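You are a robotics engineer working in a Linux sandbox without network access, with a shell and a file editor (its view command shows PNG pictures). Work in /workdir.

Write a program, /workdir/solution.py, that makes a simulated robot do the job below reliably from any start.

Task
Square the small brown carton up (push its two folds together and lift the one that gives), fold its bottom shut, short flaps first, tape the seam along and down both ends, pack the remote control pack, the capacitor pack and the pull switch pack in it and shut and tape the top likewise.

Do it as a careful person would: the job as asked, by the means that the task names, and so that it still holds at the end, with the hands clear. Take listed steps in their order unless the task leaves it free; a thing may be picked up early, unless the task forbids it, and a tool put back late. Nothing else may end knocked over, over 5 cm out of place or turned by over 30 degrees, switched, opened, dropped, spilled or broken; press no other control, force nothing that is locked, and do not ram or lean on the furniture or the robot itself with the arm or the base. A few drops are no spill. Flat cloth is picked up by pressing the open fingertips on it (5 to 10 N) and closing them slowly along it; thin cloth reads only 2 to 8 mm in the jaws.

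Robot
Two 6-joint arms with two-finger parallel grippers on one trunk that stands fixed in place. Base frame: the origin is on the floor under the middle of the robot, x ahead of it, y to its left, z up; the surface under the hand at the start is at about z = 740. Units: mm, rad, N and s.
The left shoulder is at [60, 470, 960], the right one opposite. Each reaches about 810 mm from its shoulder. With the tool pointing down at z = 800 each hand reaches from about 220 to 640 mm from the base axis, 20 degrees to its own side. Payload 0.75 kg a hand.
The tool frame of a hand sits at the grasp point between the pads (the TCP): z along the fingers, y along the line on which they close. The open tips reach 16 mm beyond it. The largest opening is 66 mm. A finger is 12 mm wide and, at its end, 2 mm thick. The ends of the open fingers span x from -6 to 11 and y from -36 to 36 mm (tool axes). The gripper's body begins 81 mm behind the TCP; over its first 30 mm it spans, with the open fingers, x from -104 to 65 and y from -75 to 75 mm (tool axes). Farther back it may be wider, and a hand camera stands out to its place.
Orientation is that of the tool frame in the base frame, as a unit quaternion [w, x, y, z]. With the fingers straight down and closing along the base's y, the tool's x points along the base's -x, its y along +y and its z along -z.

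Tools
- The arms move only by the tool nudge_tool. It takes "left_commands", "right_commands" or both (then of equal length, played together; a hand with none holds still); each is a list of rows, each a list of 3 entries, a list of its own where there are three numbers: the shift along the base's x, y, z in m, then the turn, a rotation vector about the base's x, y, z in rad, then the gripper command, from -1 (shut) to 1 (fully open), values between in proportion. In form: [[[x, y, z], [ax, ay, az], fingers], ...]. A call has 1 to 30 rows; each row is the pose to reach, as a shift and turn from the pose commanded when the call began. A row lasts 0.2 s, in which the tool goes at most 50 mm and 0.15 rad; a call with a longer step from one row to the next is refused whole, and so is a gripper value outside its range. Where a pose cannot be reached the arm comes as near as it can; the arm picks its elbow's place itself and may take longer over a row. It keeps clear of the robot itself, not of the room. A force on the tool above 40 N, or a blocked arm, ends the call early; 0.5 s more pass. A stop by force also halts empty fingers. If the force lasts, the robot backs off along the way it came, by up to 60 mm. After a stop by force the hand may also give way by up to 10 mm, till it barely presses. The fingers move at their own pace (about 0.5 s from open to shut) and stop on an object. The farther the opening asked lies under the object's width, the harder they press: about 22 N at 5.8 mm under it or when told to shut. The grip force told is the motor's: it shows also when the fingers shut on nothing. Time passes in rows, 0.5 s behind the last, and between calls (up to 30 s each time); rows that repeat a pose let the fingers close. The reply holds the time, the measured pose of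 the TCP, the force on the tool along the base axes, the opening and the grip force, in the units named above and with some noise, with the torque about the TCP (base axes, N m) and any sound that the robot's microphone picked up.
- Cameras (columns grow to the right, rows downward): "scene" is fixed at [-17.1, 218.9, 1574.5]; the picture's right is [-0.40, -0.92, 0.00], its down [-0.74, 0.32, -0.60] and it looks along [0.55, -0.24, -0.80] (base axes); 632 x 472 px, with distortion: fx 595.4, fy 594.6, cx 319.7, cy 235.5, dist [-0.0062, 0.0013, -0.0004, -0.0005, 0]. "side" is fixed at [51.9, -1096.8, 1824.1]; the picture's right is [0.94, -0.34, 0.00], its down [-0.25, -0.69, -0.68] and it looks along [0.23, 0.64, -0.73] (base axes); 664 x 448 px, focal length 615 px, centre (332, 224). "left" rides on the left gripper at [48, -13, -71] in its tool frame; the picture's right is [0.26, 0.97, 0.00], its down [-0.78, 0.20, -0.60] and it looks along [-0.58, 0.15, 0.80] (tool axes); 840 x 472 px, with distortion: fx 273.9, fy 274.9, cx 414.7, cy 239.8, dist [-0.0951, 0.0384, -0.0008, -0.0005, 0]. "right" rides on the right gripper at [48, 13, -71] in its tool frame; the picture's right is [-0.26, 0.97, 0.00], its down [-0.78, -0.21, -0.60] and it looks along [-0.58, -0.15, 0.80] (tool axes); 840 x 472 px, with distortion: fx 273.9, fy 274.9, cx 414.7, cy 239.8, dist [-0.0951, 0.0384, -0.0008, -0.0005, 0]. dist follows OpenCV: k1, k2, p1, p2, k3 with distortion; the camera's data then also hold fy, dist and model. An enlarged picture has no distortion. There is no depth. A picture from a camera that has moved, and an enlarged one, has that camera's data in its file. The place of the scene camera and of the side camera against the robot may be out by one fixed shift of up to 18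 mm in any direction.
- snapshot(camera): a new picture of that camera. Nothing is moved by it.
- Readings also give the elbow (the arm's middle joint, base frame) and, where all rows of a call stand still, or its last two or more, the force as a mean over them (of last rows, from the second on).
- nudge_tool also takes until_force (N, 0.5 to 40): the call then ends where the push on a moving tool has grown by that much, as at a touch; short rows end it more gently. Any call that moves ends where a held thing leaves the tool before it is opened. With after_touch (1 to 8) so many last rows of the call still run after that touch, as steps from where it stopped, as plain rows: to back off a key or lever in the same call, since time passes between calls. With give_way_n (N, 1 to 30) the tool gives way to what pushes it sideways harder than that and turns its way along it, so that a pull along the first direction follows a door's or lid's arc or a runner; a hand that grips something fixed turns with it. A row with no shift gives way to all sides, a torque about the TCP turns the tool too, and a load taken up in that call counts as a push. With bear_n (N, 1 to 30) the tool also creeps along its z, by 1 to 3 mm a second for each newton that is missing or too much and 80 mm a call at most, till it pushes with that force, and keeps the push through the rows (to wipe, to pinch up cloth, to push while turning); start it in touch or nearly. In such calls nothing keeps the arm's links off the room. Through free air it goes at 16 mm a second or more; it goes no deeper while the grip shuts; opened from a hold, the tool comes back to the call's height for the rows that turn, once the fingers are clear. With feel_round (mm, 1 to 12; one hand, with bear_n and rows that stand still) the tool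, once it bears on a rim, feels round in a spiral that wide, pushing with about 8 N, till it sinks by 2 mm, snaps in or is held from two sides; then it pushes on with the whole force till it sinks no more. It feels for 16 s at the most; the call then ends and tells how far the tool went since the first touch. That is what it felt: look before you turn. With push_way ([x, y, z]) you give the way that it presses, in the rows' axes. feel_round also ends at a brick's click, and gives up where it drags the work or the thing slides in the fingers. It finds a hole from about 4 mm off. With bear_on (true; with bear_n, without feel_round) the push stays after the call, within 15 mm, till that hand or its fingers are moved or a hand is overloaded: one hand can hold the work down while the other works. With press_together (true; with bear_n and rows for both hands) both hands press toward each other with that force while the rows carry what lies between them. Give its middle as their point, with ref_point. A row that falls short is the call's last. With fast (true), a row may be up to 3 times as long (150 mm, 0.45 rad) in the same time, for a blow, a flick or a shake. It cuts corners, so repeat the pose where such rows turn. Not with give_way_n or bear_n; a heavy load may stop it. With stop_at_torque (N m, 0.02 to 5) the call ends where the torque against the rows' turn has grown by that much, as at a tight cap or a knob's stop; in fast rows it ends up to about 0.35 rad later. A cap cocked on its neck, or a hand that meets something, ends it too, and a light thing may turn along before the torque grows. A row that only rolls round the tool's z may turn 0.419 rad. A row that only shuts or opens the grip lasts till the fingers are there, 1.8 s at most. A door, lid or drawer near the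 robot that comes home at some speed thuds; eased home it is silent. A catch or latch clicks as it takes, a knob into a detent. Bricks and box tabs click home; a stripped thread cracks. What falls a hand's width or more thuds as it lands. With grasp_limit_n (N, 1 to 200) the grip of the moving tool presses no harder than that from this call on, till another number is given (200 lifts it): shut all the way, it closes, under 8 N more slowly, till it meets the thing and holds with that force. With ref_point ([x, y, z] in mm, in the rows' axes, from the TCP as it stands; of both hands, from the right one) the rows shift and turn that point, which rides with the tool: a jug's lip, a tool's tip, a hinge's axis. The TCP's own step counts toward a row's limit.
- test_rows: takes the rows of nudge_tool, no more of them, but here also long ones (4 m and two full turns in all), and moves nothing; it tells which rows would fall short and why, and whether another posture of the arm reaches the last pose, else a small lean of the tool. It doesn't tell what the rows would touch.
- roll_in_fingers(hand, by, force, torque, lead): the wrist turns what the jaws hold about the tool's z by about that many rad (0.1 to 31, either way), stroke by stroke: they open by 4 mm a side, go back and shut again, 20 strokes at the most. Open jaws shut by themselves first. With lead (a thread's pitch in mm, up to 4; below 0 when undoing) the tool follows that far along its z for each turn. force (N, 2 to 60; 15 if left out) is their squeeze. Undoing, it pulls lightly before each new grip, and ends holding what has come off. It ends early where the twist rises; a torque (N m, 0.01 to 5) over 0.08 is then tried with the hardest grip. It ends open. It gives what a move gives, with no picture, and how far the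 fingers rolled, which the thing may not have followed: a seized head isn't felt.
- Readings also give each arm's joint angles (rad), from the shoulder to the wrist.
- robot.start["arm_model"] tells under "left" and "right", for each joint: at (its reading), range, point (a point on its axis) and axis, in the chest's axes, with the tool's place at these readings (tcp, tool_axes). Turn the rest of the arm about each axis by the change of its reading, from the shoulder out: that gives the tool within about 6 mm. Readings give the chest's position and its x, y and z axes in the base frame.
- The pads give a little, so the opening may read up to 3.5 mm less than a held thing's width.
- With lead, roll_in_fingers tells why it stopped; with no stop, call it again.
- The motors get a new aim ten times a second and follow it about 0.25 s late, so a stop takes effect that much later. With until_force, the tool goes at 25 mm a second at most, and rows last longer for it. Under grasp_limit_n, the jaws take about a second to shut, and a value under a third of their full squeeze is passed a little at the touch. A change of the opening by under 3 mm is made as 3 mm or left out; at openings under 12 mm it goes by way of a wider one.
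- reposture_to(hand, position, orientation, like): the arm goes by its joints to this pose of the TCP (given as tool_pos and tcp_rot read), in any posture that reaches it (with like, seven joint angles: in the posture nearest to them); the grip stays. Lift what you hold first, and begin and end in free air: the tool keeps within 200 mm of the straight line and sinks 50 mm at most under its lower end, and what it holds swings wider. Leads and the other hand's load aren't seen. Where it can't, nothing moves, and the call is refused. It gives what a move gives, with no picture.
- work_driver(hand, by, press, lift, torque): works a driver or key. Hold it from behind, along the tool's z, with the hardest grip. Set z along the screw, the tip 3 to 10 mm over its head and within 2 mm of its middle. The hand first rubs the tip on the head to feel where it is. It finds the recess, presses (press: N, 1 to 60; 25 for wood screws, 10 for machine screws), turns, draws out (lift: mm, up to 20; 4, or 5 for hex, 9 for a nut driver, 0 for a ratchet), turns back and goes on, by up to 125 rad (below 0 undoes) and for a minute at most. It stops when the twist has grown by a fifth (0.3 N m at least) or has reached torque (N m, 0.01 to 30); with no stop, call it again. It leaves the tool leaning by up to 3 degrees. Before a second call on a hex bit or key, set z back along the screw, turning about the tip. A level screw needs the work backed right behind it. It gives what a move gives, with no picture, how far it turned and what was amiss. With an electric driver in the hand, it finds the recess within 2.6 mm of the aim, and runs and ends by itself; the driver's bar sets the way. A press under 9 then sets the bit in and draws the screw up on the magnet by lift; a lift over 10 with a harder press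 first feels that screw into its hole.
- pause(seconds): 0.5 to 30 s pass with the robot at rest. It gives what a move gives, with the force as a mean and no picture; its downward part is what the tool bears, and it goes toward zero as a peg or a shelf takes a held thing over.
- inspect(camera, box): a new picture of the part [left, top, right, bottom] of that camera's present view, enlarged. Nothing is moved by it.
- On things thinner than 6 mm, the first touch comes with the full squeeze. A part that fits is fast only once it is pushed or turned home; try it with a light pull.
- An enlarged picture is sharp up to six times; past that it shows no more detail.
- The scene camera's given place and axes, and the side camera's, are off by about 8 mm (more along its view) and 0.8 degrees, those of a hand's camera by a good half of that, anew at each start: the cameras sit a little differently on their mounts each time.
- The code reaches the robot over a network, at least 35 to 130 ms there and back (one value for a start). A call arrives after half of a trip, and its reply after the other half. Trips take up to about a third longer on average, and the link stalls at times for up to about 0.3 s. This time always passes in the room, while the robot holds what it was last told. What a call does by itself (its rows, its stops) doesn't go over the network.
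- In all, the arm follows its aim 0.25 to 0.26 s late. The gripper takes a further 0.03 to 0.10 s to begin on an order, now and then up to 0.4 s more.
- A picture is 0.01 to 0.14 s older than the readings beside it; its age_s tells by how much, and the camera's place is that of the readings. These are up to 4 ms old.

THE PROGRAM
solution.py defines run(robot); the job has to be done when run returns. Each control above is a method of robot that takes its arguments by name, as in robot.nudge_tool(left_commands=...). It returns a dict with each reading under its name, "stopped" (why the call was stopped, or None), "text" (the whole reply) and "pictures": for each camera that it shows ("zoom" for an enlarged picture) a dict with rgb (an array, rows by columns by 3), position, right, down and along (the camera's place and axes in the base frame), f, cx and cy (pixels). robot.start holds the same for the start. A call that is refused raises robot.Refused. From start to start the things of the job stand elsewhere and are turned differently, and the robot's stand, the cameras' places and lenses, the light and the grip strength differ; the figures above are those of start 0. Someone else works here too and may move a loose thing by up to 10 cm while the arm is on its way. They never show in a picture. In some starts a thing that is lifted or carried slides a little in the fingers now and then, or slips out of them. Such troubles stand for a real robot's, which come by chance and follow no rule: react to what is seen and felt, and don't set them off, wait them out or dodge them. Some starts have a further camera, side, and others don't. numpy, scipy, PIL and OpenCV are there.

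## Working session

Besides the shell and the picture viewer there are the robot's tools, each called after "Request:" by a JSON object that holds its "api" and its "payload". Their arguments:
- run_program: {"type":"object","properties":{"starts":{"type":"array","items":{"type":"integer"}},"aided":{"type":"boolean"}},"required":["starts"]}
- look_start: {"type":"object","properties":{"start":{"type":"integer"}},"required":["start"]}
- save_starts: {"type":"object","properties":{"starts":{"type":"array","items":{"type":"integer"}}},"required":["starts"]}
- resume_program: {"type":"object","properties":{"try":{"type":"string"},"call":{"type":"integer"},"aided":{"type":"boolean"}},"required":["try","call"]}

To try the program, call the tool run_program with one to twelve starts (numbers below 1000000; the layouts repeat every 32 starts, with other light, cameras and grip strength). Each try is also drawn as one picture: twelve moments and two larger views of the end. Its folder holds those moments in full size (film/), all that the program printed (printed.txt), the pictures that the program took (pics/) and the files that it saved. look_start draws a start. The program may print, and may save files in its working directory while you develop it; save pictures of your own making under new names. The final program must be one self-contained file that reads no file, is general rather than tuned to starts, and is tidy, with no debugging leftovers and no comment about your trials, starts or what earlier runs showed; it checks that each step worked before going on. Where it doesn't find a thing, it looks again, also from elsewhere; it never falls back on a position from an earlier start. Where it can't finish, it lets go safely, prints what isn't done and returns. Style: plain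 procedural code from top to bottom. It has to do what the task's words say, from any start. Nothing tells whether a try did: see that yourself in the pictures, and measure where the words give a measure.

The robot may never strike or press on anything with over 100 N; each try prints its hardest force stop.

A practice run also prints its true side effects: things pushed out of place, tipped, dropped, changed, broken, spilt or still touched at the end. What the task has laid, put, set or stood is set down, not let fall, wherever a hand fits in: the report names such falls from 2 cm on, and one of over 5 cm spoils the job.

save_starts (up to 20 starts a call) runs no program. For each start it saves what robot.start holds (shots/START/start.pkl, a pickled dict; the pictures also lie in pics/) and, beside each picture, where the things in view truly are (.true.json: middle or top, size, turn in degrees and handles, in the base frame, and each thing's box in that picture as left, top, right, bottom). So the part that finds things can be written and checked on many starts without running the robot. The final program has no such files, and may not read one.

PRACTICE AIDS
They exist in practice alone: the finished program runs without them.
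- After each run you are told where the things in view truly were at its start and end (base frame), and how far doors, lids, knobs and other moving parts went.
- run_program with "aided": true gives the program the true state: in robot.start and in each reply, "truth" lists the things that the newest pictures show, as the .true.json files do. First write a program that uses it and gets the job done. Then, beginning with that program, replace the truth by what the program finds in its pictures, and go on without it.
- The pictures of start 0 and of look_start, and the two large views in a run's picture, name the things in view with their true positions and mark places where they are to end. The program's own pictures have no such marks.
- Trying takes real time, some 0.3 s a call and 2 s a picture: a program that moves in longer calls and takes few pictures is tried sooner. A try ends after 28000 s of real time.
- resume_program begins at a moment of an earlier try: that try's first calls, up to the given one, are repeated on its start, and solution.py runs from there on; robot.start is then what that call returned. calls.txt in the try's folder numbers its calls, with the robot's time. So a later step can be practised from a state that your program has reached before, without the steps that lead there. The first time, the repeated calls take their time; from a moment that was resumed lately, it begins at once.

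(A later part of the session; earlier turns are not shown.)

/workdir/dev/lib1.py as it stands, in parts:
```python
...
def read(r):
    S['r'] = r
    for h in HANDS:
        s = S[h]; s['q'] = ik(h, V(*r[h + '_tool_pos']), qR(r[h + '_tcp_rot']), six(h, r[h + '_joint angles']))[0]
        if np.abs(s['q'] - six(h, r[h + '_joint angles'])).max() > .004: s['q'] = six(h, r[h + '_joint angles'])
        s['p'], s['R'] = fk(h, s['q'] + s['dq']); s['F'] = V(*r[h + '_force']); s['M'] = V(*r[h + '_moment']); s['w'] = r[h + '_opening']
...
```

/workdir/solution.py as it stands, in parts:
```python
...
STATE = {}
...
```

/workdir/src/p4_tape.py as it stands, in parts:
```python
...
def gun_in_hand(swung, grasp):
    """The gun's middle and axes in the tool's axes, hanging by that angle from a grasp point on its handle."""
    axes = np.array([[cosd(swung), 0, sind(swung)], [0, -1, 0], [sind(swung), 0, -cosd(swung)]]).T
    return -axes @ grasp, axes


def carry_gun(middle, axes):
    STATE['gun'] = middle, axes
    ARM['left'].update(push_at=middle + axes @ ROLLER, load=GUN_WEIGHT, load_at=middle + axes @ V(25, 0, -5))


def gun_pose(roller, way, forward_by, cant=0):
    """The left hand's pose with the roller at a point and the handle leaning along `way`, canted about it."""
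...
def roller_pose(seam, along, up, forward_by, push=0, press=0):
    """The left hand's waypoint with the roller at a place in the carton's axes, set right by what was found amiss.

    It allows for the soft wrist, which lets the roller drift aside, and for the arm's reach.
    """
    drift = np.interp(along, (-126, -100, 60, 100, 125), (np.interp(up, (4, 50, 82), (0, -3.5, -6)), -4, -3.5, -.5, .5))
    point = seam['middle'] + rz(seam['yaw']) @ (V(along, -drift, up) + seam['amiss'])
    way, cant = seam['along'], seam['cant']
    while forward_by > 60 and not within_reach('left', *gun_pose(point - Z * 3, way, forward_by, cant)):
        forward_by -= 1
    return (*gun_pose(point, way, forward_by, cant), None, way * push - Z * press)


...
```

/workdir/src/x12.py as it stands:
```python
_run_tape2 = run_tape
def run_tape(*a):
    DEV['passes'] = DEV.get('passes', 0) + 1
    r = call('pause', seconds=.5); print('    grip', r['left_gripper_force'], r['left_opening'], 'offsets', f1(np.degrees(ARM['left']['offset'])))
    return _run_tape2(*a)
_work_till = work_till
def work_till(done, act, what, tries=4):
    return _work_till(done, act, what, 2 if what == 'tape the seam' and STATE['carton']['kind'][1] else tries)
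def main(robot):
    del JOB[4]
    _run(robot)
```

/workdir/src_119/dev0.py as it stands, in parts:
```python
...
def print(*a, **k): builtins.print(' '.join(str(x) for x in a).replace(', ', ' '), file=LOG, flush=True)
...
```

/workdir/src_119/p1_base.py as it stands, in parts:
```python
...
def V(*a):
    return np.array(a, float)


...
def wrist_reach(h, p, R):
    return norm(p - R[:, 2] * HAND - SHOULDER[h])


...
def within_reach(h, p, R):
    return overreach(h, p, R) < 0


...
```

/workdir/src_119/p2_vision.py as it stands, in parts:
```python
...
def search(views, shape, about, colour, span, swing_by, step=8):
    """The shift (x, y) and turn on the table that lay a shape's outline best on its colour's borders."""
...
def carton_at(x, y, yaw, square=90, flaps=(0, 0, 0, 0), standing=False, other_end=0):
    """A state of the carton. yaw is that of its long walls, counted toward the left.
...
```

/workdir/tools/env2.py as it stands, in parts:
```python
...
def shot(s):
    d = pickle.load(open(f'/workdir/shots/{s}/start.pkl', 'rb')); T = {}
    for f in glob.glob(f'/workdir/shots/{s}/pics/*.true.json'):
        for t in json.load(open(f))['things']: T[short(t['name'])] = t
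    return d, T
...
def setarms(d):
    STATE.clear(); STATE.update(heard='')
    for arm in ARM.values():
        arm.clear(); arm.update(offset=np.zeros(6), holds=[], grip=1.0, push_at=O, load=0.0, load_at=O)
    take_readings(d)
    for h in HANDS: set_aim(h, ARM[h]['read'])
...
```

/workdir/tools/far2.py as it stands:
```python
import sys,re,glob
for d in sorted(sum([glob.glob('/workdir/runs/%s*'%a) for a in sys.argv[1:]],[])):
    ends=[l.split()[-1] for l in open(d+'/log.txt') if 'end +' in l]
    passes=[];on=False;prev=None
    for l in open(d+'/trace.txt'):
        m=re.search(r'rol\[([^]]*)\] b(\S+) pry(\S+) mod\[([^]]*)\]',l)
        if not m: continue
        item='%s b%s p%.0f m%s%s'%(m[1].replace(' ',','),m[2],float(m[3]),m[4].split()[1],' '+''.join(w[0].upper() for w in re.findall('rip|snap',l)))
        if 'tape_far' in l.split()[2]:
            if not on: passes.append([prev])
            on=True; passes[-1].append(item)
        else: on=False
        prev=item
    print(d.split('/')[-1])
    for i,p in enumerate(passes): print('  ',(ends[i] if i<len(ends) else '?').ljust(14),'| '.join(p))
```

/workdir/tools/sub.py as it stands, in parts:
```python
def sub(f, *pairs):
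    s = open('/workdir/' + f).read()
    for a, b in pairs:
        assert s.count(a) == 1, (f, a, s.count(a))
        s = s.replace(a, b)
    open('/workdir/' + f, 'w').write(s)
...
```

```bash
cd /workdir; cat > /tmp/r1.py <<'EOF'
exec(open('/workdir/tools/env2.py').read())
d,T=shot(0); setarms(d)
carry_gun(*gun_in_hand(48, V(-52,-17,-13)))
for other,(x,y,yaw) in ((0,(333,20,41)),(90,(354,0,42))):
  for d,dx,dy,da in ((0,0,0,0),(20,0,0,0),(35,0,0,0),(35,10,-10,0),(35,25,0,4),(0,10,-10,5),(0,10,-10,-5)):
    c = carton_at(x-d/3+dx,y-d+dy,yaw-d/8+da,90,(90,)*4,True,other)
    out=[]
    for cant in (0,12):
        for along,up in ((135,48),(127,45),(127,12)):
            p = c['middle']+c['along']*along+Z*(up-3)
            fb=95
            while not within_reach('left',*gun_pose(p,c['along'],fb,cant)) and fb>50: fb-=1
            P,R=gun_pose(p,c['along'],min(fb,88),cant)
            out.append((fb,round(wrist_reach('left',P,R))))
    print(other,(d,dx,dy,da),out)
EOF
python /tmp/r1.py; grep -h "drag call" runs/120_*/log.txt | head -20
```

```text
0 (0, 0, 0, 0) [(95, 553), (95, 548), (95, 550), (95, 562), (95, 556), (95, 557)]
0 (20, 0, 0, 0) [(95, 568), (95, 562), (95, 564), (95, 576), (95, 571), (95, 571)]
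0 (35, 0, 0, 0) [(95, 579), (95, 574), (93, 575), (95, 588), (95, 582), (95, 583)]
0 (35, 10, -10, 0) [(91, 591), (94, 586), (89, 587), (93, 600), (95, 594), (89, 594)]
0 (35, 25, 0, 4) [(95, 574), (95, 568), (95, 570), (95, 583), (95, 577), (95, 577)]
0 (0, 10, -10, 5) [(95, 526), (95, 521), (95, 523), (95, 536), (95, 530), (95, 531)]
0 (0, 10, -10, -5) [(82, 597), (88, 596), (85, 594), (50, 615), (50, 610), (50, 599)]
90 (0, 0, 0, 0) [(89, 574), (90, 570), (85, 570), (91, 580), (93, 575), (86, 579)]
90 (20, 0, 0, 0) [(84, 584), (86, 582), (81, 579), (82, 595), (85, 590), (79, 591)]
90 (35, 0, 0, 0) [(80, 591), (81, 588), (78, 586), (50, 599), (62, 598), (69, 598)]
90 (35, 10, -10, 0) [(75, 596), (77, 594), (74, 591), (50, 612), (50, 607), (50, 601)]
90 (35, 25, 0, 4) [(82, 588), (84, 586), (79, 582), (55, 598), (79, 596), (74, 596)]
90 (0, 10, -10, 5) [(95, 547), (95, 543), (91, 549), (95, 553), (95, 549), (95, 553)]
90 (0, 10, -10, -5) [(70, 598), (73, 597), (71, 594), (50, 614), (50, 609), (50, 602)]
04 drag call 100 t 191 [335 20 41]
18 drag call 343 t 677 [354 0 42]
04 drag call 100 t 194 [333 20 41]
25 drag call 484 t 968 [354 0 42]
04 drag call 100 t 197 [333 20 41]
13 drag call 256 t 524 [354 0 42]
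04 drag call 100 t 188 [333 20 41]
13 drag call 259 t 502 [354 0 42]
```

```bash
cd /workdir; python - <<'EOF'
exec(open('/workdir/tools/sub.py').read())
sub('src/p4_tape.py', ("        forward_by -= 1\n", "        forward_by, cant = forward_by - 1, max(cant - 1, 0)\n"))
sub('src/x12.py', ("2 if what == 'tape the seam' and STATE['carton']['kind'][1] else tries", "2 if what == 'tape the seam' else tries"))
EOF
tools/b.sh src/dev1.py src/x12.py; python -c "import ast;ast.parse(open('solution.py').read())"
```

```text
ok
```

Request:
{"api": "run_program", "payload": {"starts": [172,42,201,171], "aided": true}}

```text
start 172: the program ran to its end; ended at 591 s after 297 calls; force stops 0; side effects: none; picture: runs/122_start172/film.png
truly, at the start (base frame, mm): small brown carton middle [414.0, 132.0, 742.0], turned -106.0 degrees; remote control pack middle [558.0, -71.0, 755.0], turned -90.0 degrees; small brown carton inside top [372.0, 144.0, 818.0], turned -106.0 degrees; capacitor pack middle [596.0, -249.0, 759.0], turned -61.0 degrees; pull switch pack middle [483.0, -245.0, 757.0], turned -115.0 degrees; small brown carton back wall middle [373.0, -12.0, 751.0], turned to 178.0 degrees (shut 90.0, open 0.0); small brown carton back bottom flap middle [287.0, 12.0, 751.0], turned to 0.0 degrees (shut 90.0, open 0.0); small brown carton back top flap middle [458.0, -37.0, 751.0], turned to 0.0 degrees (shut 90.0, open 0.0); small brown carton left bottom flap middle [343.0, 189.0, 748.0], turned to 0.0 degrees (shut 90.0, open 0.0); small brown carton front bottom flap middle [329.0, 156.0, 742.0], turned to 0.0 degrees (shut 90.0, open 0.0); small brown carton left wall middle [424.0, 165.0, 748.0], turned to 2.0 degrees (shut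 90.0, open 0.0); small brown carton left top flap middle [506.0, 142.0, 748.0], turned to 0.0 degrees (shut 90.0, open 0.0); small brown carton front top flap middle [500.0, 107.0, 742.0], turned to 0.0 degrees (shut 90.0, open 0.0); red tape gun middle [419.0, 377.0, 769.0], turned 11.0 degrees
truly, at the end (base frame, mm): small brown carton middle [280.0, 84.0, 866.0], turned -140.0 degrees; remote control pack middle [558.0, -71.0, 755.0], turned -90.0 degrees; small brown carton inside top [330.0, 25.0, 911.0], turned -140.0 degrees; capacitor pack middle [596.0, -249.0, 759.0], turned -61.0 degrees; pull switch pack middle [483.0, -245.0, 757.0], turned -115.0 degrees; small brown carton left bottom flap middle [386.0, 73.0, 913.0], turned to 90.7 degrees (shut 90.0, open 0.0); red tape gun middle [420.0, 375.0, 769.0], turned 11.0 degrees; small brown carton left wall middle [415.0, 97.0, 866.0], turned to 89.8 degrees (shut 90.0, open 0.0); small brown carton front bottom flap middle [305.0, 55.0, 917.0], turned to 90.4 degrees (shut 90.0, open 0.0); small brown carton right bottom flap middle [273.0, -22.0, 913.0], turned to 90.7 degrees (shut 90.0, open 0.0); small brown carton right wall middle [244.0, -47.0, 866.0], turned to 89.8 degrees (shut 90.0, open 0.0); small brown carton back wall middle [379.0, -34.0, 866.0], turned to 90.2 degrees (shut 90.0, open 0.0); small brown carton back bottom flap middle [354.0, -4.0, 917.0], turned to 90.4 degrees (shut 90.0, open 0.0); small brown carton left top flap middle [415.0, 97.0, 782.0], turned to 0.0 degrees (shut 90.0, open 0.0); small brown carton front top flap middle [281.0, 84.0, 778.0], turned to 1.1 degrees (shut 90.0, open 0.0); small brown carton right top flap middle [244.0, -46.0, 782.0], turned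 to -0.0 degrees (shut 90.0, open 0.0)
truly, parts that move: small brown carton back wall turns from 90 (shut) to 0 (open) degrees: 178 at the start, 45 to 178 on the way, 90.2 at the end; small brown carton back bottom flap turns from 90 (shut) to 0 (open) degrees: 0 at the start, 0 to 90.4 on the way, 90.4 at the end; small brown carton back top flap turns from 90 (shut) to 0 (open) degrees: 0 at the start, -0.7 to 4.3 on the way, -0.3 at the end; small brown carton left bottom flap turns from 90 (shut) to 0 (open) degrees: 0 at the start, -2.7 to 140.7 on the way, 90.7 at the end; small brown carton front bottom flap turns from 90 (shut) to 0 (open) degrees: 0 at the start, 0 to 90.4 on the way, 90.4 at the end; small brown carton left wall turns from 90 (shut) to 0 (open) degrees: 2 at the start, 2 to 135 on the way, 89.8 at the end; small brown carton left top flap turns from 90 (shut) to 0 (open) degrees: 0 at the start, 0 to 0 on the way, 0 at the end; small brown carton front top flap turns from 90 (shut) to 0 (open) degrees: 0 at the start, -3.3 to 1.6 on the way, 1.1 at the end

start 42: the program ran to its end; ended at 870 s after 448 calls; force stops 0; side effects: none; picture: runs/122_start42/film.png
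truly, at the start (base frame, mm): small brown carton middle [329.0, 128.0, 742.0], turned -81.0 degrees; remote control pack middle [557.0, 46.0, 755.0], turned -95.0 degrees; small brown carton inside top [285.0, 120.0, 818.0], turned -81.0 degrees; capacitor pack middle [559.0, -139.0, 759.0], turned -79.0 degrees; pull switch pack middle [468.0, -195.0, 757.0], turned -74.0 degrees; small brown carton back wall middle [352.0, -20.0, 751.0], turned to 178.0 degrees (shut 90.0, open 0.0); small brown carton back bottom flap middle [265.0, -35.0, 751.0], turned to 0.0 degrees (shut 90.0, open 0.0); small brown carton back top flap middle [440.0, -6.0, 751.0], turned to 0.0 degrees (shut 90.0, open 0.0); small brown carton left wall middle [323.0, 162.0, 748.0], turned to 2.0 degrees (shut 90.0, open 0.0); small brown carton left top flap middle [407.0, 176.0, 748.0], turned to 0.0 degrees (shut 90.0, open 0.0); small brown carton front top flap middle [416.0, 142.0, 742.0], turned to 0.0 degrees (shut 90.0, open 0.0); small brown carton left bottom flap middle [239.0, 149.0, 748.0], turned to 0.0 degrees (shut 90.0, open 0.0); red tape gun middle [403.0, 417.0, 769.0], turned 19.0 degrees; small brown carton front bottom flap middle [241.0, 113.0, 742.0], turned to 0.0 degrees (shut 90.0, open 0.0)
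truly, at the end (base frame, mm): small brown carton middle [409.0, -57.0, 792.0], turned -138.0 degrees; remote control pack middle [557.0, 46.0, 755.0], turned -95.0 degrees; small brown carton inside top [357.0, 0.0, 748.0], turned -138.0 degrees; capacitor pack middle [559.0, -139.0, 759.0], turned -79.0 degrees; pull switch pack middle [468.0, -195.0, 757.0], turned -74.0 degrees; red tape gun middle [400.0, 415.0, 769.0], turned 19.0 degrees; small brown carton right top flap middle [302.0, -50.0, 839.0], turned to 91.0 degrees (shut 90.0, open 0.0); small brown carton left top flap middle [412.0, 49.0, 839.0], turned to 91.0 degrees (shut 90.0, open 0.0); small brown carton right wall middle [274.0, -75.0, 792.0], turned to 89.3 degrees (shut 90.0, open 0.0); small brown carton back top flap middle [330.0, 28.0, 843.0], turned to 90.4 degrees (shut 90.0, open 0.0); small brown carton front top flap middle [383.0, -29.0, 843.0], turned to 90.4 degrees (shut 90.0, open 0.0); small brown carton back wall middle [305.0, 56.0, 792.0], turned to 90.7 degrees (shut 90.0, open 0.0); small brown carton left wall middle [440.0, 75.0, 792.0], turned to 89.3 degrees (shut 90.0, open 0.0); small brown carton left bottom flap middle [412.0, 49.0, 745.0], turned to 89.7 degrees (shut 90.0, open 0.0); blue plug middle [604.0, -408.0, 746.0], turned 179.0 degrees; small brown carton back bottom flap middle [330.0, 28.0, 742.0], turned to 90.0 degrees (shut 90.0, open 0.0)
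truly, parts that move: small brown carton back wall turns from 90 (shut) to 0 (open) degrees: 178 at the start, 45 to 178 on the way, 90.7 at the end; small brown carton back bottom flap turns from 90 (shut) to 0 (open) degrees: 0 at the start, -1.5 to 90.4 on the way, 90 at the end; small brown carton back top flap turns from 90 (shut) to 0 (open) degrees: 0 at the start, -0.2 to 90.6 on the way, 90.4 at the end; small brown carton left wall turns from 90 (shut) to 0 (open) degrees: 2 at the start, 2 to 135 on the way, 89.3 at the end; small brown carton left top flap turns from 90 (shut) to 0 (open) degrees: 0 at the start, -2.4 to 140.4 on the way, 91 at the end; small brown carton front top flap turns from 90 (shut) to 0 (open) degrees: 0 at the start, -5.3 to 90.5 on the way, 90.4 at the end; small brown carton left bottom flap turns from 90 (shut) to 0 (open) degrees: 0 at the start, -6 to 141.6 on the way, 89.7 at the end; small brown carton front bottom flap turns from 90 (shut) to 0 (open) degrees: 0 at the start, -1.5 to 90.4 on the way, 90 at the end

start 201: the program ran to its end; ended at 755 s after 371 calls; force stops 0; side effects: none; picture: runs/122_start201/film.png
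truly, at the start (base frame, mm): small brown carton middle [325.0, 56.0, 742.0], turned -99.0 degrees; remote control pack middle [562.0, -74.0, 755.0], turned -103.0 degrees; small brown carton inside top [281.0, 63.0, 818.0], turned -99.0 degrees; capacitor pack middle [568.0, -217.0, 759.0], turned -89.0 degrees; pull switch pack middle [481.0, -212.0, 757.0], turned -90.0 degrees; small brown carton back top flap middle [390.0, -105.0, 751.0], turned to 0.0 degrees (shut 90.0, open 0.0); small brown carton back wall middle [303.0, -92.0, 751.0], turned to 178.0 degrees (shut 90.0, open 0.0); small brown carton left wall middle [331.0, 91.0, 748.0], turned to 2.0 degrees (shut 90.0, open 0.0); small brown carton left bottom flap middle [247.0, 104.0, 748.0], turned to 0.0 degrees (shut 90.0, open 0.0); small brown carton left top flap middle [415.0, 78.0, 748.0], turned to 0.0 degrees (shut 90.0, open 0.0); small brown carton front bottom flap middle [238.0, 70.0, 742.0], turned to 0.0 degrees (shut 90.0, open 0.0); small brown carton front top flap middle [413.0, 43.0, 742.0], turned to 0.0 degrees (shut 90.0, open 0.0); small brown carton back bottom flap middle [215.0, -78.0, 751.0], turned to 0.0 degrees (shut 90.0, open 0.0); red tape gun middle [401.0, 352.0, 769.0], turned 18.0 degrees; blue plug middle [604.0, -458.0, 746.0], turned 179.0 degrees; green plug middle [640.0, -458.0, 746.0], turned 179.0 degrees
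truly, at the end (base frame, mm): small brown carton middle [408.0, -55.0, 792.0], turned -138.0 degrees; remote control pack middle [562.0, -74.0, 755.0], turned -103.0 degrees; small brown carton inside top [357.0, 3.0, 748.0], turned -138.0 degrees; capacitor pack middle [568.0, -217.0, 759.0], turned -89.0 degrees; pull switch pack middle [481.0, -212.0, 757.0], turned -90.0 degrees; red tape gun middle [398.0, 350.0, 769.0], turned 19.0 degrees; small brown carton left top flap middle [412.0, 52.0, 838.0], turned to 92.2 degrees (shut 90.0, open 0.0); small brown carton right top flap middle [302.0, -46.0, 837.0], turned to 92.6 degrees (shut 90.0, open 0.0); small brown carton back top flap middle [332.0, 32.0, 843.0], turned to 90.4 degrees (shut 90.0, open 0.0); small brown carton back wall middle [307.0, 61.0, 792.0], turned to 89.6 degrees (shut 90.0, open 0.0); small brown carton right wall middle [274.0, -71.0, 792.0], turned to 90.4 degrees (shut 90.0, open 0.0); small brown carton left wall middle [441.0, 77.0, 792.0], turned to 90.4 degrees (shut 90.0, open 0.0); small brown carton front top flap middle [383.0, -26.0, 843.0], turned to 90.5 degrees (shut 90.0, open 0.0); small brown carton left bottom flap middle [412.0, 52.0, 745.0], turned to 89.7 degrees (shut 90.0, open 0.0); small brown carton back bottom flap middle [332.0, 32.0, 742.0], turned to 90.0 degrees (shut 90.0, open 0.0); blue plug middle [604.0, -458.0, 746.0], turned 179.0 degrees
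truly, parts that move: small brown carton back top flap turns from 90 (shut) to 0 (open) degrees: 0 at the start, -0.7 to 90.6 on the way, 90.4 at the end; small brown carton back wall turns from 90 (shut) to 0 (open) degrees: 178 at the start, 45 to 178 on the way, 89.6 at the end; small brown carton left wall turns from 90 (shut) to 0 (open) degrees: 2 at the start, 2 to 135 on the way, 90.4 at the end; small brown carton left bottom flap turns from 90 (shut) to 0 (open) degrees: 0 at the start, -0.3 to 141.3 on the way, 89.7 at the end; small brown carton left top flap turns from 90 (shut) to 0 (open) degrees: 0 at the start, -1.9 to 141.1 on the way, 92.2 at the end; small brown carton front bottom flap turns from 90 (shut) to 0 (open) degrees: 0 at the start, 0 to 90.5 on the way, 90 at the end; small brown carton front top flap turns from 90 (shut) to 0 (open) degrees: 0 at the start, -3.3 to 90.5 on the way, 90.5 at the end; small brown carton back bottom flap turns from 90 (shut) to 0 (open) degrees: 0 at the start, 0 to 90.4 on the way, 90 at the end

start 171: the program ran to its end; ended at 743 s after 371 calls; force stops 0; side effects: none; picture: runs/122_start171/film.png
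truly, at the start (base frame, mm): small brown carton middle [413.0, 215.0, 742.0], turned -91.0 degrees; remote control pack middle [607.0, 71.0, 755.0], turned -99.0 degrees; small brown carton inside top [368.0, 216.0, 818.0], turned -91.0 degrees; capacitor pack middle [608.0, -130.0, 759.0], turned -96.0 degrees; pull switch pack middle [509.0, -156.0, 757.0], turned -96.0 degrees; red tape gun middle [456.0, 459.0, 769.0], turned 9.0 degrees; small brown carton left wall middle [414.0, 250.0, 748.0], turned to 2.0 degrees (shut 90.0, open 0.0); small brown carton left top flap middle [499.0, 249.0, 748.0], turned to 0.0 degrees (shut 90.0, open 0.0); small brown carton left bottom flap middle [329.0, 252.0, 748.0], turned to 0.0 degrees (shut 90.0, open 0.0); small brown carton front top flap middle [502.0, 213.0, 742.0], turned to 0.0 degrees (shut 90.0, open 0.0); small brown carton front bottom flap middle [324.0, 217.0, 742.0], turned to 0.0 degrees (shut 90.0, open 0.0); small brown carton back wall middle [410.0, 65.0, 751.0], turned to 178.0 degrees (shut 90.0, open 0.0); small brown carton back top flap middle [499.0, 64.0, 751.0], turned to 0.0 degrees (shut 90.0, open 0.0); small brown carton back bottom flap middle [321.0, 67.0, 751.0], turned to 0.0 degrees (shut 90.0, open 0.0); carton leaflet middle [784.0, 137.0, 873.0], turned -86.0 degrees
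truly, at the end (base frame, mm): small brown carton middle [409.0, -52.0, 792.0], turned -139.0 degrees; remote control pack middle [607.0, 71.0, 755.0], turned -99.0 degrees; small brown carton inside top [359.0, 6.0, 748.0], turned -139.0 degrees; capacitor pack middle [608.0, -130.0, 759.0], turned -96.0 degrees; pull switch pack middle [509.0, -156.0, 757.0], turned -96.0 degrees; red tape gun middle [446.0, 459.0, 769.0], turned 9.0 degrees; small brown carton left top flap middle [414.0, 54.0, 838.0], turned to 91.4 degrees (shut 90.0, open 0.0); small brown carton right top flap middle [303.0, -43.0, 838.0], turned to 91.3 degrees (shut 90.0, open 0.0); small brown carton back top flap middle [332.0, 34.0, 843.0], turned to 90.4 degrees (shut 90.0, open 0.0); small brown carton back wall middle [307.0, 63.0, 792.0], turned to 90.5 degrees (shut 90.0, open 0.0); small brown carton right wall middle [274.0, -68.0, 792.0], turned to 89.5 degrees (shut 90.0, open 0.0); small brown carton front top flap middle [384.0, -23.0, 843.0], turned to 90.4 degrees (shut 90.0, open 0.0); small brown carton left wall middle [442.0, 80.0, 792.0], turned to 89.5 degrees (shut 90.0, open 0.0); small brown carton left bottom flap middle [414.0, 54.0, 745.0], turned to 89.7 degrees (shut 90.0, open 0.0); small brown carton back bottom flap middle [332.0, 34.0, 742.0], turned to 90.0 degrees (shut 90.0, open 0.0); small brown carton front bottom flap middle [384.0, -23.0, 742.0], turned to 90.0 degrees (shut 90.0, open 0.0)
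truly, parts that move: small brown carton left wall turns from 90 (shut) to 0 (open) degrees: 2 at the start, 2 to 135 on the way, 89.5 at the end; small brown carton left top flap turns from 90 (shut) to 0 (open) degrees: 0 at the start, -3.6 to 140.5 on the way, 91.4 at the end; small brown carton left bottom flap turns from 90 (shut) to 0 (open) degrees: 0 at the start, -3.7 to 141.4 on the way, 89.7 at the end; small brown carton front top flap turns from 90 (shut) to 0 (open) degrees: 0 at the start, -4.2 to 90.5 on the way, 90.4 at the end; small brown carton front bottom flap turns from 90 (shut) to 0 (open) degrees: 0 at the start, -1.5 to 90.4 on the way, 90 at the end; small brown carton back wall turns from 90 (shut) to 0 (open) degrees: 178 at the start, 45 to 178 on the way, 90.5 at the end; small brown carton back top flap turns from 90 (shut) to 0 (open) degrees: 0 at the start, -0.4 to 90.5 on the way, 90.4 at the end; small brown carton back bottom flap turns from 90 (shut) to 0 (open) degrees: 0 at the start, -1.5 to 90.4 on the way, 90 at the end
```

```bash
cd /workdir; python tools/far2.py 122; for r in runs/122_*; do echo $r; grep -E "gun [0-9]|seam|end [+-]|While|Stopped|grip" $r/log.txt | tr '\n' ';' | sed 's/  */ /g'; echo; done
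```

```text
122_start171
   ############.. 81,-5,69 b47 p-1 m-1 | 100,-6,68 b48 p-2 m-1 R| 102,-6,69 b47 p-3 m-2 | 112,-6,69 b48 p-3 m-2 | 122,-6,61 b47 p-2 m-2 | 126,-7,55 b48 p-1 m-2 | 134,-6,43 b47 p-1 m-2 | 135,-6,40 b47 p-1 m-3 | 128,-7,41 b47 p-1 m-3 | 127,-7,32 b47 p-1 m-3 R| 127,-7,21 b47 p-1 m-2 | 127,-8,11 b47 p-1 m-4 R| 125,-5,10 b47 p1 m-3 | 123,-8,12 b47 p1 m-4 | 125,-8,12 b47 p1 m-4 S
   ############## 81,-8,68 b48 p-1 m-1 | 98,-6,69 b48 p-2 m1 R| 100,-6,69 b48 p-2 m1 | 110,-7,68 b48 p-2 m0 | 121,-7,62 b48 p-1 m1 | 125,-8,59 b48 p-1 m0 | 132,-8,42 b48 p-1 m1 | 131,-9,41 b48 p-1 m-1 | 127,-7,40 b48 p-1 m1 R| 127,-7,28 b48 p-0 m1 R| 127,-6,20 b48 p-1 m1 | 128,-7,6 b48 p-0 m1 R| 125,-8,9 b48 p1 m0 SRSR
122_start172
   .............. 76,4,67 b45 p-3 m-1 | 98,11,69 b44 p-6 m-2 | 101,10,68 b44 p-5 m-2 R| 108,10,69 b44 p-5 m-1 | 120,12,62 b44 p-4 m-1 | 131,19,39 b40 p0 m-2 | 137,18,33 b40 p0 m-3 | 137,18,37 b40 p1 m-2 | 129,19,38 b40 p1 m-2 | 129,22,27 b38 p1 m-3 | 131,40,9 b32 p3 m-3 | 132,56,-6 b26 p5 m-3 | 133,59,4 b23 p7 m-4 | 138,58,8 b22 p10 m-7 S
   .............. 75,2,67 b45 p-3 m-4 | 96,8,69 b44 p-6 m-4 | 99,8,69 b44 p-7 m-4 R| 106,8,69 b44 p-7 m-4 | 120,7,63 b44 p-5 m-5 | 130,9,41 b42 p0 m-5 | 136,17,30 b40 p0 m-5 | 138,16,36 b40 p0 m-7 | 129,18,36 b39 p0 m-6 | 129,24,18 b37 p2 m-5 | 132,46,3 b29 p4 m-6 | 132,63,-8 b23 p5 m-7 | 133,61,3 b22 p7 m-5 S
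122_start201
   ###########... 77,-3,68 b47 p-2 m-5 | 96,-4,67 b47 p-2 m-6 R| 100,-5,68 b47 p-3 m-7 | 107,-3,70 b47 p-3 m-6 | 120,-3,62 b47 p-2 m-6 | 123,-4,62 b47 p-3 m-7 | 128,-4,53 b47 p-1 m-6 | 133,-4,46 b47 p-1 m-6 | 132,-5,47 b47 p-1 m-7 | 128,-5,48 b47 p-1 m-6 R| 127,-7,33 b47 p-1 m-8 R| 128,-6,23 b47 p-1 m-8 | 127,-9,16 b47 p-1 m-10 R| 124,-5,12 b47 p1 m-8 | 123,-4,13 b47 p2 m-8 | 126,-5,13 b47 p2 m-8 S
   ############## 76,1,68 b47 p-2 m-4 | 94,2,70 b47 p-4 m-3 R| 98,2,68 b47 p-3 m-4 | 105,1,68 b47 p-3 m-5 | 120,1,62 b47 p-3 m-4 | 126,1,51 b47 p-2 m-3 | 132,-1,43 b47 p-2 m-5 | 132,-1,43 b47 p-2 m-5 | 127,2,37 b47 p-1 m-2 R| 126,-1,32 b47 p-1 m-5 R| 127,-1,23 b47 p-1 m-5 | 127,-2,6 b47 p-1 m-7 R| 126,3,5 b47 p2 m-3 SRSR
122_start42
   ############.. 77,-3,68 b47 p-2 m-2 | 93,-2,70 b47 p-5 m-1 | 96,-2,70 b47 p-5 m-1 R| 105,-4,69 b47 p-5 m-2 | 112,-4,68 b47 p-5 m-2 | 127,-1,47 b47 p-1 m-2 R| 133,-3,43 b47 p-1 m-2 | 133,-3,43 b47 p-1 m-2 | 127,-1,41 b46 p-0 m-2 | 128,-3,29 b46 p-0 m-4 R| 128,-3,20 b46 p-0 m-3 | 128,-8,11 b47 p-0 m-7 R| 125,-4,2 b47 p5 m-3 | 123,-4,3 b47 p5 m-4 S
   ####....###### 79,2,67 b46 p-2 m-2 | 97,5,69 b45 p-4 m0 | 100,4,67 b45 p-4 m-2 R| 106,3,69 b45 p-4 m-2 | 121,3,61 b46 p-2 m-1 | 127,3,49 b46 p-1 m-1 | 135,3,40 b45 p-0 m-3 | 134,4,43 b46 p-0 m-1 | 128,3,40 b45 p0 m-1 R| 128,15,21 b42 p1 m-1 | 128,25,7 b38 p3 m-2 | 129,36,-11 b34 p5 m-1 | 128,40,2 b31 p7 m-3 S
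   ############## 75,-8,68 b48 p-2 m-7 | 96,-7,68 b48 p-4 m-5 | 99,-8,67 b48 p-4 m-5 R| 106,-7,67 b47 p-4 m-6 | 112,-7,69 b48 p-4 m-5 | 127,-6,50 b47 p-1 m-5 | 134,-8,43 b48 p-1 m-6 | 134,-8,42 b48 p-1 m-5 | 127,-7,39 b48 p-1 m-4 | 128,-7,28 b47 p-0 m-6 R| 127,-8,21 b48 p-0 m-6 | 128,-8,7 b48 p-0 m-6 R| 124,-6,-1 b48 p5 m-5 SR
runs/122_start171
 gun 48 [-48 -17 -13] off [2 0 2]; grip 32.4 21.7 offsets [-0.4 0.2 -0.4 1.0 -0.6 -0.7]; gun 48 [-48 -17 -14] off [1 1 8]; seam 9; end + ############..; end - ###########...; gun 48 [-46 -17 -12] off [2 0 2]; grip 32.9 21.7 offsets [-0.4 0.2 -0.4 1.0 -0.6 -0.7]; gun 48 [-46 -17 -14] off [1 1 8]; seam 10; end + ##############; end - ##############;
runs/122_start172
 gun 48 [-55 -17 -12] off [2 -1 -2]; grip 22.3 21.8 offsets [0.2 -0.2 -0.2 -0.4 -0.4 2.4]; gun 48 [-53 -17 -16] off [1 1 2]; seam 11; end + ..............; end - #######.......; gun 48 [-56 -17 -12] off [2 0 -1]; grip 22.6 21.8 offsets [0.2 -0.2 -0.2 -0.4 -0.4 2.4]; gun 48 [-53 -17 -16] off [3 3 0]; seam 11; end + ..............; end - ###########...;Stopped: could not tape the seam. Not done: shut and tape its bottom turn it over shut and tape its top.;
runs/122_start201
 gun 48 [-53 -17 -14] off [2 -4 -6]; grip 33.1 21.9 offsets [0.7 -0.3 0.5 -2.2 -0.3 -3.2]; gun 48 [-53 -17 -14] off [0 -1 -1]; seam 11; end + ###########...; end - ############..; gun 48 [-52 -17 -14] off [2 -3 -4]; grip 32.5 21.9 offsets [0.7 -0.3 0.5 -2.2 -0.3 -3.2]; gun 48 [-52 -17 -14] off [2 -1 -4]; seam 11; end + ##############; end - ##############;
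runs/122_start42
 gun 48 [-48 -17 -12] off [-1 1 1]; grip 19.7 21.8 offsets [-0.2 0.1 -0.3 1.4 0.0 3.5]; gun 48 [-49 -17 -12] off [2 -1 3]; seam 11; end + ############..; end - ############..; gun 48 [-54 -17 -15] off [1 0 -6]; grip 19.9 21.8 offsets [-0.2 0.1 -0.3 1.4 0.0 3.5]; gun 48 [-55 -17 -14] off [4 -1 -4]; seam 11; end + ####....######; end - ##############; gun 48 [-48 -17 -14] off [0 1 6]; grip 19.9 21.8 offsets [-0.2 0.1 -0.3 1.4 0.0 3.5]; gun 48 [-48 -17 -12] off [2 -2 2]; seam 11; end + ##############; end - ##############;
```

```bash
cd /workdir; cat > /tmp/c1.py <<'EOF'
import re,glob,numpy as np
rows=[]
for d in sorted(glob.glob('/workdir/runs/*_start*')):
    n=int(d.split('/')[-1][:3])
    if n<87 or n==121: continue
    try: L=open(d+'/log.txt').read().split('\n'); T=open(d+'/trace.txt').read().split('\n')
    except: continue
    for i,l in enumerate(L):
        m=re.match(r'\d+ run_tape call (\d+)',l)
        if not m: continue
        g=re.search(r'gun (\d+) \[([^]]*)\] off \[([^]]*)\]',L[i+1])
        if not g: continue
        c0=int(m[1]); x=np.array(g[2].split(),float); off=np.array(g[3].split(),float)
        st=[]
        for t in T:
            if not t: continue
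            w=t.split()
            if c0<int(w[0])<c0+34 and w[2].startswith('tape_'):
                q=re.search(r'rol\[([^]]*)\] b(\S+) pry(\S+) mod',t)
                if q: st.append((w[2],np.array(q[1].split(),float),float(q[2]),float(q[3]),t))
        far=[s for s in st if 'far' in s[0]]
        if len(far)<8: continue
        wall=[s for s in far if s[1][0]>122 and s[1][2]<46 and 'snap' not in s[4]][:6]
        top=[s for s in far if s[1][2]>64]
        z=re.search(r' z(\d+) rol',far[0][4])
        rows.append((x[0]+off[0],x[2],d.split('/')[-1],st[0][2],top[-1][2],min(s[3] for s in top),wall[0][2],min(s[2] for s in wall),wall[0][1][1],max(s[1][1] for s in wall),int(z[1])<820))
for r in sorted(rows): print('x%.0f z%.0f %-13s b0 %.0f top b%.0f p%.1f wall b%.0f->%.0f lat %.0f->%.0f %s'%(*r[:-1],'TOP' if r[-1] else ''), '<<<' if r[7]<r[3]-3 else '')
EOF
python /tmp/c1.py
```

```text
Traceback (most recent call last):
  File "/tmp/c1.py", line 26, in <module>
    rows.append((x[0]+off[0],x[2],d.split('/')[-1],st[0][2],top[-1][2],min(s[3] for s in top),wall[0][2],min(s[2] for s in wall),wall[0][1][1],max(s[1][1] for s in wall),int(z[1])<820))
                                                                                              ~~~~^^^
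IndexError: list index out of range
```

```bash
cd /workdir; sed -i 's/        z=re.search/        if not wall or not top: continue\n        z=re.search/' /tmp/c1.py; python /tmp/c1.py
```

```text
x-63 z-15 091_start74   b0 46 top b45 p-3.4 wall b42->33 lat 9->33  <<<
x-60 z-14 091_start50   b0 49 top b47 p-3.6 wall b45->44 lat 1->2  <<<
x-60 z-12 091_start50   b0 47 top b48 p-2.0 wall b48->46 lat 1->1 TOP 
x-58 z-14 091_start53   b0 48 top b47 p-3.1 wall b47->44 lat 5->9  <<<
x-57 z-15 092_start50   b0 47 top b46 p-3.4 wall b45->44 lat 7->8 TOP 
x-56 z-15 095_start98   b0 47 top b46 p-2.9 wall b46->44 lat 2->5  
x-56 z-15 097_start2    b0 47 top b46 p-3.8 wall b46->44 lat 4->9  
x-56 z-14 096_start13   b0 47 top b46 p-3.9 wall b46->45 lat -1->0  
x-56 z-13 120_start171  b0 48 top b47 p-3.2 wall b47->46 lat -4->-3  
x-55 z-15 092_start53   b0 48 top b46 p-2.6 wall b46->40 lat 12->24  <<<
x-55 z-13 091_start50   b0 49 top b45 p-1.9 wall b45->43 lat 7->10 TOP <<<
x-55 z-13 091_start74   b0 48 top b45 p-1.9 wall b45->41 lat -2->3  <<<
x-55 z-12 091_start53   b0 49 top b46 p-2.2 wall b46->46 lat 7->10 TOP 
x-54 z-15 092_start37   b0 48 top b47 p-3.3 wall b47->45 lat 3->4  
x-54 z-14 093_start43   b0 46 top b46 p-3.5 wall b46->42 lat 2->11 TOP <<<
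x-54 z-12 093_start38   b0 50 top b48 p-2.9 wall b48->48 lat -11->-11  
x-53 z-16 092_start50   b0 47 top b43 p-2.7 wall b42->38 lat 11->18  <<<
x-53 z-16 093_start46   b0 48 top b44 p-4.2 wall b43->40 lat 3->9  <<<
x-53 z-15 091_start50   b0 47 top b45 p-1.5 wall b44->42 lat 8->9  <<<
x-53 z-15 091_start74   b0 47 top b44 p-2.4 wall b41->28 lat 12->43  <<<
x-53 z-15 092_start34   b0 47 top b44 p-4.2 wall b44->41 lat 3->9 TOP <<<
x-53 z-15 117_start160  b0 47 top b45 p-2.8 wall b46->42 lat 4->13 TOP <<<
x-53 z-15 117_start160  b0 47 top b46 p-4.1 wall b45->44 lat 8->9  
x-53 z-14 091_start50   b0 48 top b45 p-2.2 wall b44->43 lat 16->16  <<<
x-53 z-14 091_start50   b0 48 top b46 p-1.5 wall b46->45 lat -2->-2  
x-53 z-14 122_start201  b0 47 top b47 p-3.3 wall b47->47 lat -7->-4  
x-53 z-11 097_start21   b0 49 top b48 p-2.7 wall b47->47 lat -2->-2  
x-52 z-16 091_start54   b0 46 top b46 p-3.4 wall b45->43 lat 2->2  
x-52 z-16 122_start172  b0 47 top b44 p-5.7 wall b40->32 lat 19->40  <<<
x-52 z-15 087_start40   b0 46 top b45 p-3.2 wall b43->39 lat 6->20 TOP <<<
x-52 z-15 091_start50   b0 48 top b44 p-2.0 wall b44->42 lat 7->9  <<<
x-52 z-15 093_start46   b0 49 top b48 p-2.9 wall b47->47 lat -9->-8 TOP 
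x-52 z-15 096_start2    b0 47 top b46 p-3.6 wall b46->45 lat 3->5  
x-52 z-14 088_start42   b0 47 top b45 p-2.5 wall b45->39 lat -1->13  <<<
x-52 z-14 089_start42   b0 47 top b46 p-2.9 wall b46->42 lat 3->11  <<<
x-52 z-14 092_start34   b0 48 top b45 p-2.9 wall b45->44 lat -3->-3  <<<
x-52 z-14 093_start38   b0 48 top b47 p-3.2 wall b47->47 lat -8->-7 TOP 
x-52 z-14 095_start110  b0 48 top b47 p-3.3 wall b47->45 lat -8->-4  
x-52 z-13 095_start101  b0 47 top b46 p-3.9 wall b45->44 lat 1->2  
x-52 z-13 097_start13   b0 48 top b47 p-2.7 wall b47->47 lat -6->-6  
x-52 z-13 120_start172  b0 47 top b46 p-6.0 wall b47->33 lat 3->35 TOP <<<
x-52 z-12 120_start172  b0 47 top b45 p-5.5 wall b44->34 lat 17->43  <<<
x-51 z-16 092_start37   b0 47 top b46 p-2.6 wall b46->45 lat -2->1 TOP 
x-51 z-15 091_start87   b0 46 top b46 p-2.9 wall b45->45 lat 3->3  
x-51 z-15 097_start10   b0 47 top b45 p-5.3 wall b45->44 lat 7->7  
x-51 z-14 087_start40   b0 47 top b46 p-2.0 wall b46->45 lat -3->-1  
x-51 z-14 087_start41   b0 47 top b41 p-6.2 wall b41->41 lat 8->8  <<<
x-51 z-14 090_start42   b0 46 top b45 p-2.8 wall b45->37 lat 4->23  <<<
x-51 z-14 091_start54   b0 48 top b45 p-2.8 wall b45->44 lat 0->1 TOP <<<
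x-51 z-14 091_start74   b0 47 top b46 p-3.9 wall b46->34 lat 2->32 TOP <<<
x-51 z-14 117_start164  b0 46 top b45 p-3.2 wall b45->44 lat 5->10 TOP 
x-51 z-14 117_start164  b0 47 top b45 p-3.7 wall b44->42 lat 8->11  <<<
x-51 z-14 122_start42   b0 46 top b45 p-4.4 wall b45->34 lat 3->36 TOP <<<
x-51 z-13 087_start36   b0 47 top b44 p-2.9 wall b45->44 lat 2->3  
x-51 z-13 087_start42   b0 47 top b46 p-4.1 wall b46->36 lat -5->23 TOP <<<
x-51 z-13 087_start42   b0 47 top b46 p-2.6 wall b42->37 lat 7->23  <<<
x-51 z-13 087_start42   b0 48 top b46 p-2.7 wall b42->35 lat -3->12  <<<
x-51 z-13 091_start80   b0 47 top b47 p-2.7 wall b47->46 lat -1->1  
x-51 z-13 095_start101  b0 47 top b47 p-3.1 wall b46->46 lat 1->1 TOP 
x-51 z-13 120_start171  b0 47 top b47 p-2.2 wall b47->46 lat -1->-1  
x-51 z-12 091_start74   b0 48 top b44 p-2.3 wall b44->38 lat -4->8  <<<
x-51 z-12 120_start172  b0 47 top b45 p-4.7 wall b46->28 lat 10->56 TOP <<<
x-50 z-17 120_start172  b0 47 top b44 p-6.9 wall b40->21 lat 15->61  <<<
x-50 z-17 120_start172  b0 47 top b44 p-6.9 wall b42->23 lat 10->59  <<<
x-50 z-16 122_start172  b0 47 top b44 p-6.6 wall b42->29 lat 9->46  <<<
x-50 z-15 091_start53   b0 48 top b45 p-2.6 wall b46->38 lat -4->14 TOP <<<
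x-50 z-15 091_start53   b0 48 top b46 p-2.7 wall b46->34 lat 12->41 TOP <<<
x-50 z-14 087_start42   b0 47 top b46 p-3.3 wall b38->35 lat 6->14  <<<
x-50 z-14 088_start42   b0 46 top b46 p-3.4 wall b46->36 lat -4->23  <<<
x-50 z-14 091_start53   b0 48 top b46 p-2.4 wall b46->35 lat 18->44 TOP <<<
x-50 z-14 093_start51   b0 47 top b46 p-4.0 wall b45->44 lat 2->2  
x-50 z-14 122_start201  b0 47 top b47 p-3.6 wall b47->47 lat -1->2 TOP 
x-50 z-13 087_start48   b0 47 top b47 p-1.4 wall b39->39 lat 18->18 TOP <<<
x-50 z-13 092_start34   b0 47 top b46 p-3.9 wall b45->44 lat -7->-5 TOP 
x-50 z-13 092_start50   b0 50 top b48 p-2.0 wall b48->48 lat -5->-4 TOP 
x-50 z-13 096_start21   b0 47 top b46 p-3.9 wall b47->46 lat -2->0  
x-50 z-12 091_start54   b0 47 top b48 p-2.7 wall b48->47 lat -6->-4 TOP 
x-50 z-12 091_start74   b0 48 top b45 p-2.9 wall b44->41 lat 0->4 TOP <<<
x-49 z-15 092_start32   b0 47 top b46 p-3.6 wall b44->43 lat 0->3 TOP <<<
x-49 z-15 095_start103  b0 48 top b47 p-2.4 wall b46->46 lat 2->2  
x-49 z-14 092_start32   b0 47 top b47 p-2.3 wall b47->47 lat 4->5  
x-49 z-13 088_start42   b0 48 top b46 p-2.7 wall b46->39 lat 4->21  <<<
x-49 z-13 093_start49   b0 48 top b47 p-2.5 wall b47->47 lat -6->-5  
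x-49 z-13 095_start110  b0 48 top b47 p-2.9 wall b47->47 lat 0->2 TOP 
x-49 z-13 120_start171  b0 48 top b47 p-2.2 wall b47->47 lat -6->-6 TOP 
x-49 z-12 087_start41   b0 48 top b47 p-2.3 wall b47->47 lat -3->-3 TOP 
x-49 z-12 120_start42   b0 48 top b47 p-4.5 wall b48->47 lat -5->-5  
x-49 z-11 091_start80   b0 49 top b48 p-2.2 wall b48->48 lat 0->0 TOP 
x-48 z-13 087_start48   b0 48 top b47 p-1.6 wall b47->47 lat 10->10 TOP 
x-48 z-13 093_start47   b0 47 top b47 p-2.4 wall b47->46 lat -6->-6  
x-48 z-13 093_start47   b0 48 top b48 p-2.5 wall b48->47 lat -5->-5 TOP 
x-48 z-12 087_start48   b0 47 top b46 p-1.6 wall b46->46 lat -3->-3  
x-48 z-12 120_start42   b0 49 top b47 p-3.8 wall b48->48 lat -7->-5 TOP 
x-48 z-11 120_start172  b0 48 top b45 p-4.6 wall b47->41 lat 5->15  <<<
x-47 z-16 096_start10   b0 48 top b44 p-4.4 wall b42->38 lat 4->15  <<<
x-47 z-16 120_start171  b0 48 top b48 p-2.7 wall b48->48 lat -7->-7 TOP 
x-47 z-14 092_start53   b0 49 top b44 p-3.8 wall b45->43 lat 3->5 TOP <<<
x-47 z-14 092_start53   b0 49 top b45 p-3.5 wall b45->44 lat -2->0 TOP <<<
x-47 z-14 122_start171  b0 48 top b48 p-2.9 wall b47->47 lat -6->-6  
x-47 z-12 093_start49   b0 48 top b48 p-1.5 wall b48->48 lat -5->-4 TOP 
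x-47 z-12 122_start42   b0 48 top b47 p-5.2 wall b47->46 lat -3->-1  
x-47 z-11 093_start43   b0 48 top b47 p-3.2 wall b46->46 lat 0->0  
x-46 z-12 087_start36   b0 48 top b47 p-2.7 wall b47->47 lat 0->0 TOP 
x-46 z-12 087_start42   b0 48 top b47 p-2.1 wall b47->46 lat -8->-8  
x-46 z-12 091_start53   b0 49 top b46 p-2.9 wall b47->47 lat 3->5 TOP 
x-46 z-12 095_start103  b0 50 top b49 p-2.5 wall b48->48 lat -2->-2 TOP 
x-46 z-12 120_start204  b0 49 top b46 p-4.8 wall b46->46 lat -2->-2 TOP 
x-46 z-12 122_start42   b0 48 top b48 p-4.1 wall b48->47 lat -8->-7 TOP 
x-46 z-11 087_start42   b0 48 top b47 p-3.3 wall b47->47 lat -13->-13 TOP 
x-45 z-14 122_start171  b0 49 top b48 p-2.3 wall b48->48 lat -8->-6 TOP 
x-45 z-13 120_start204  b0 48 top b46 p-5.6 wall b47->46 lat -3->-2  
x-44 z-13 087_start44   b0 48 top b48 p-0.8 wall b46->46 lat -5->-3  
```

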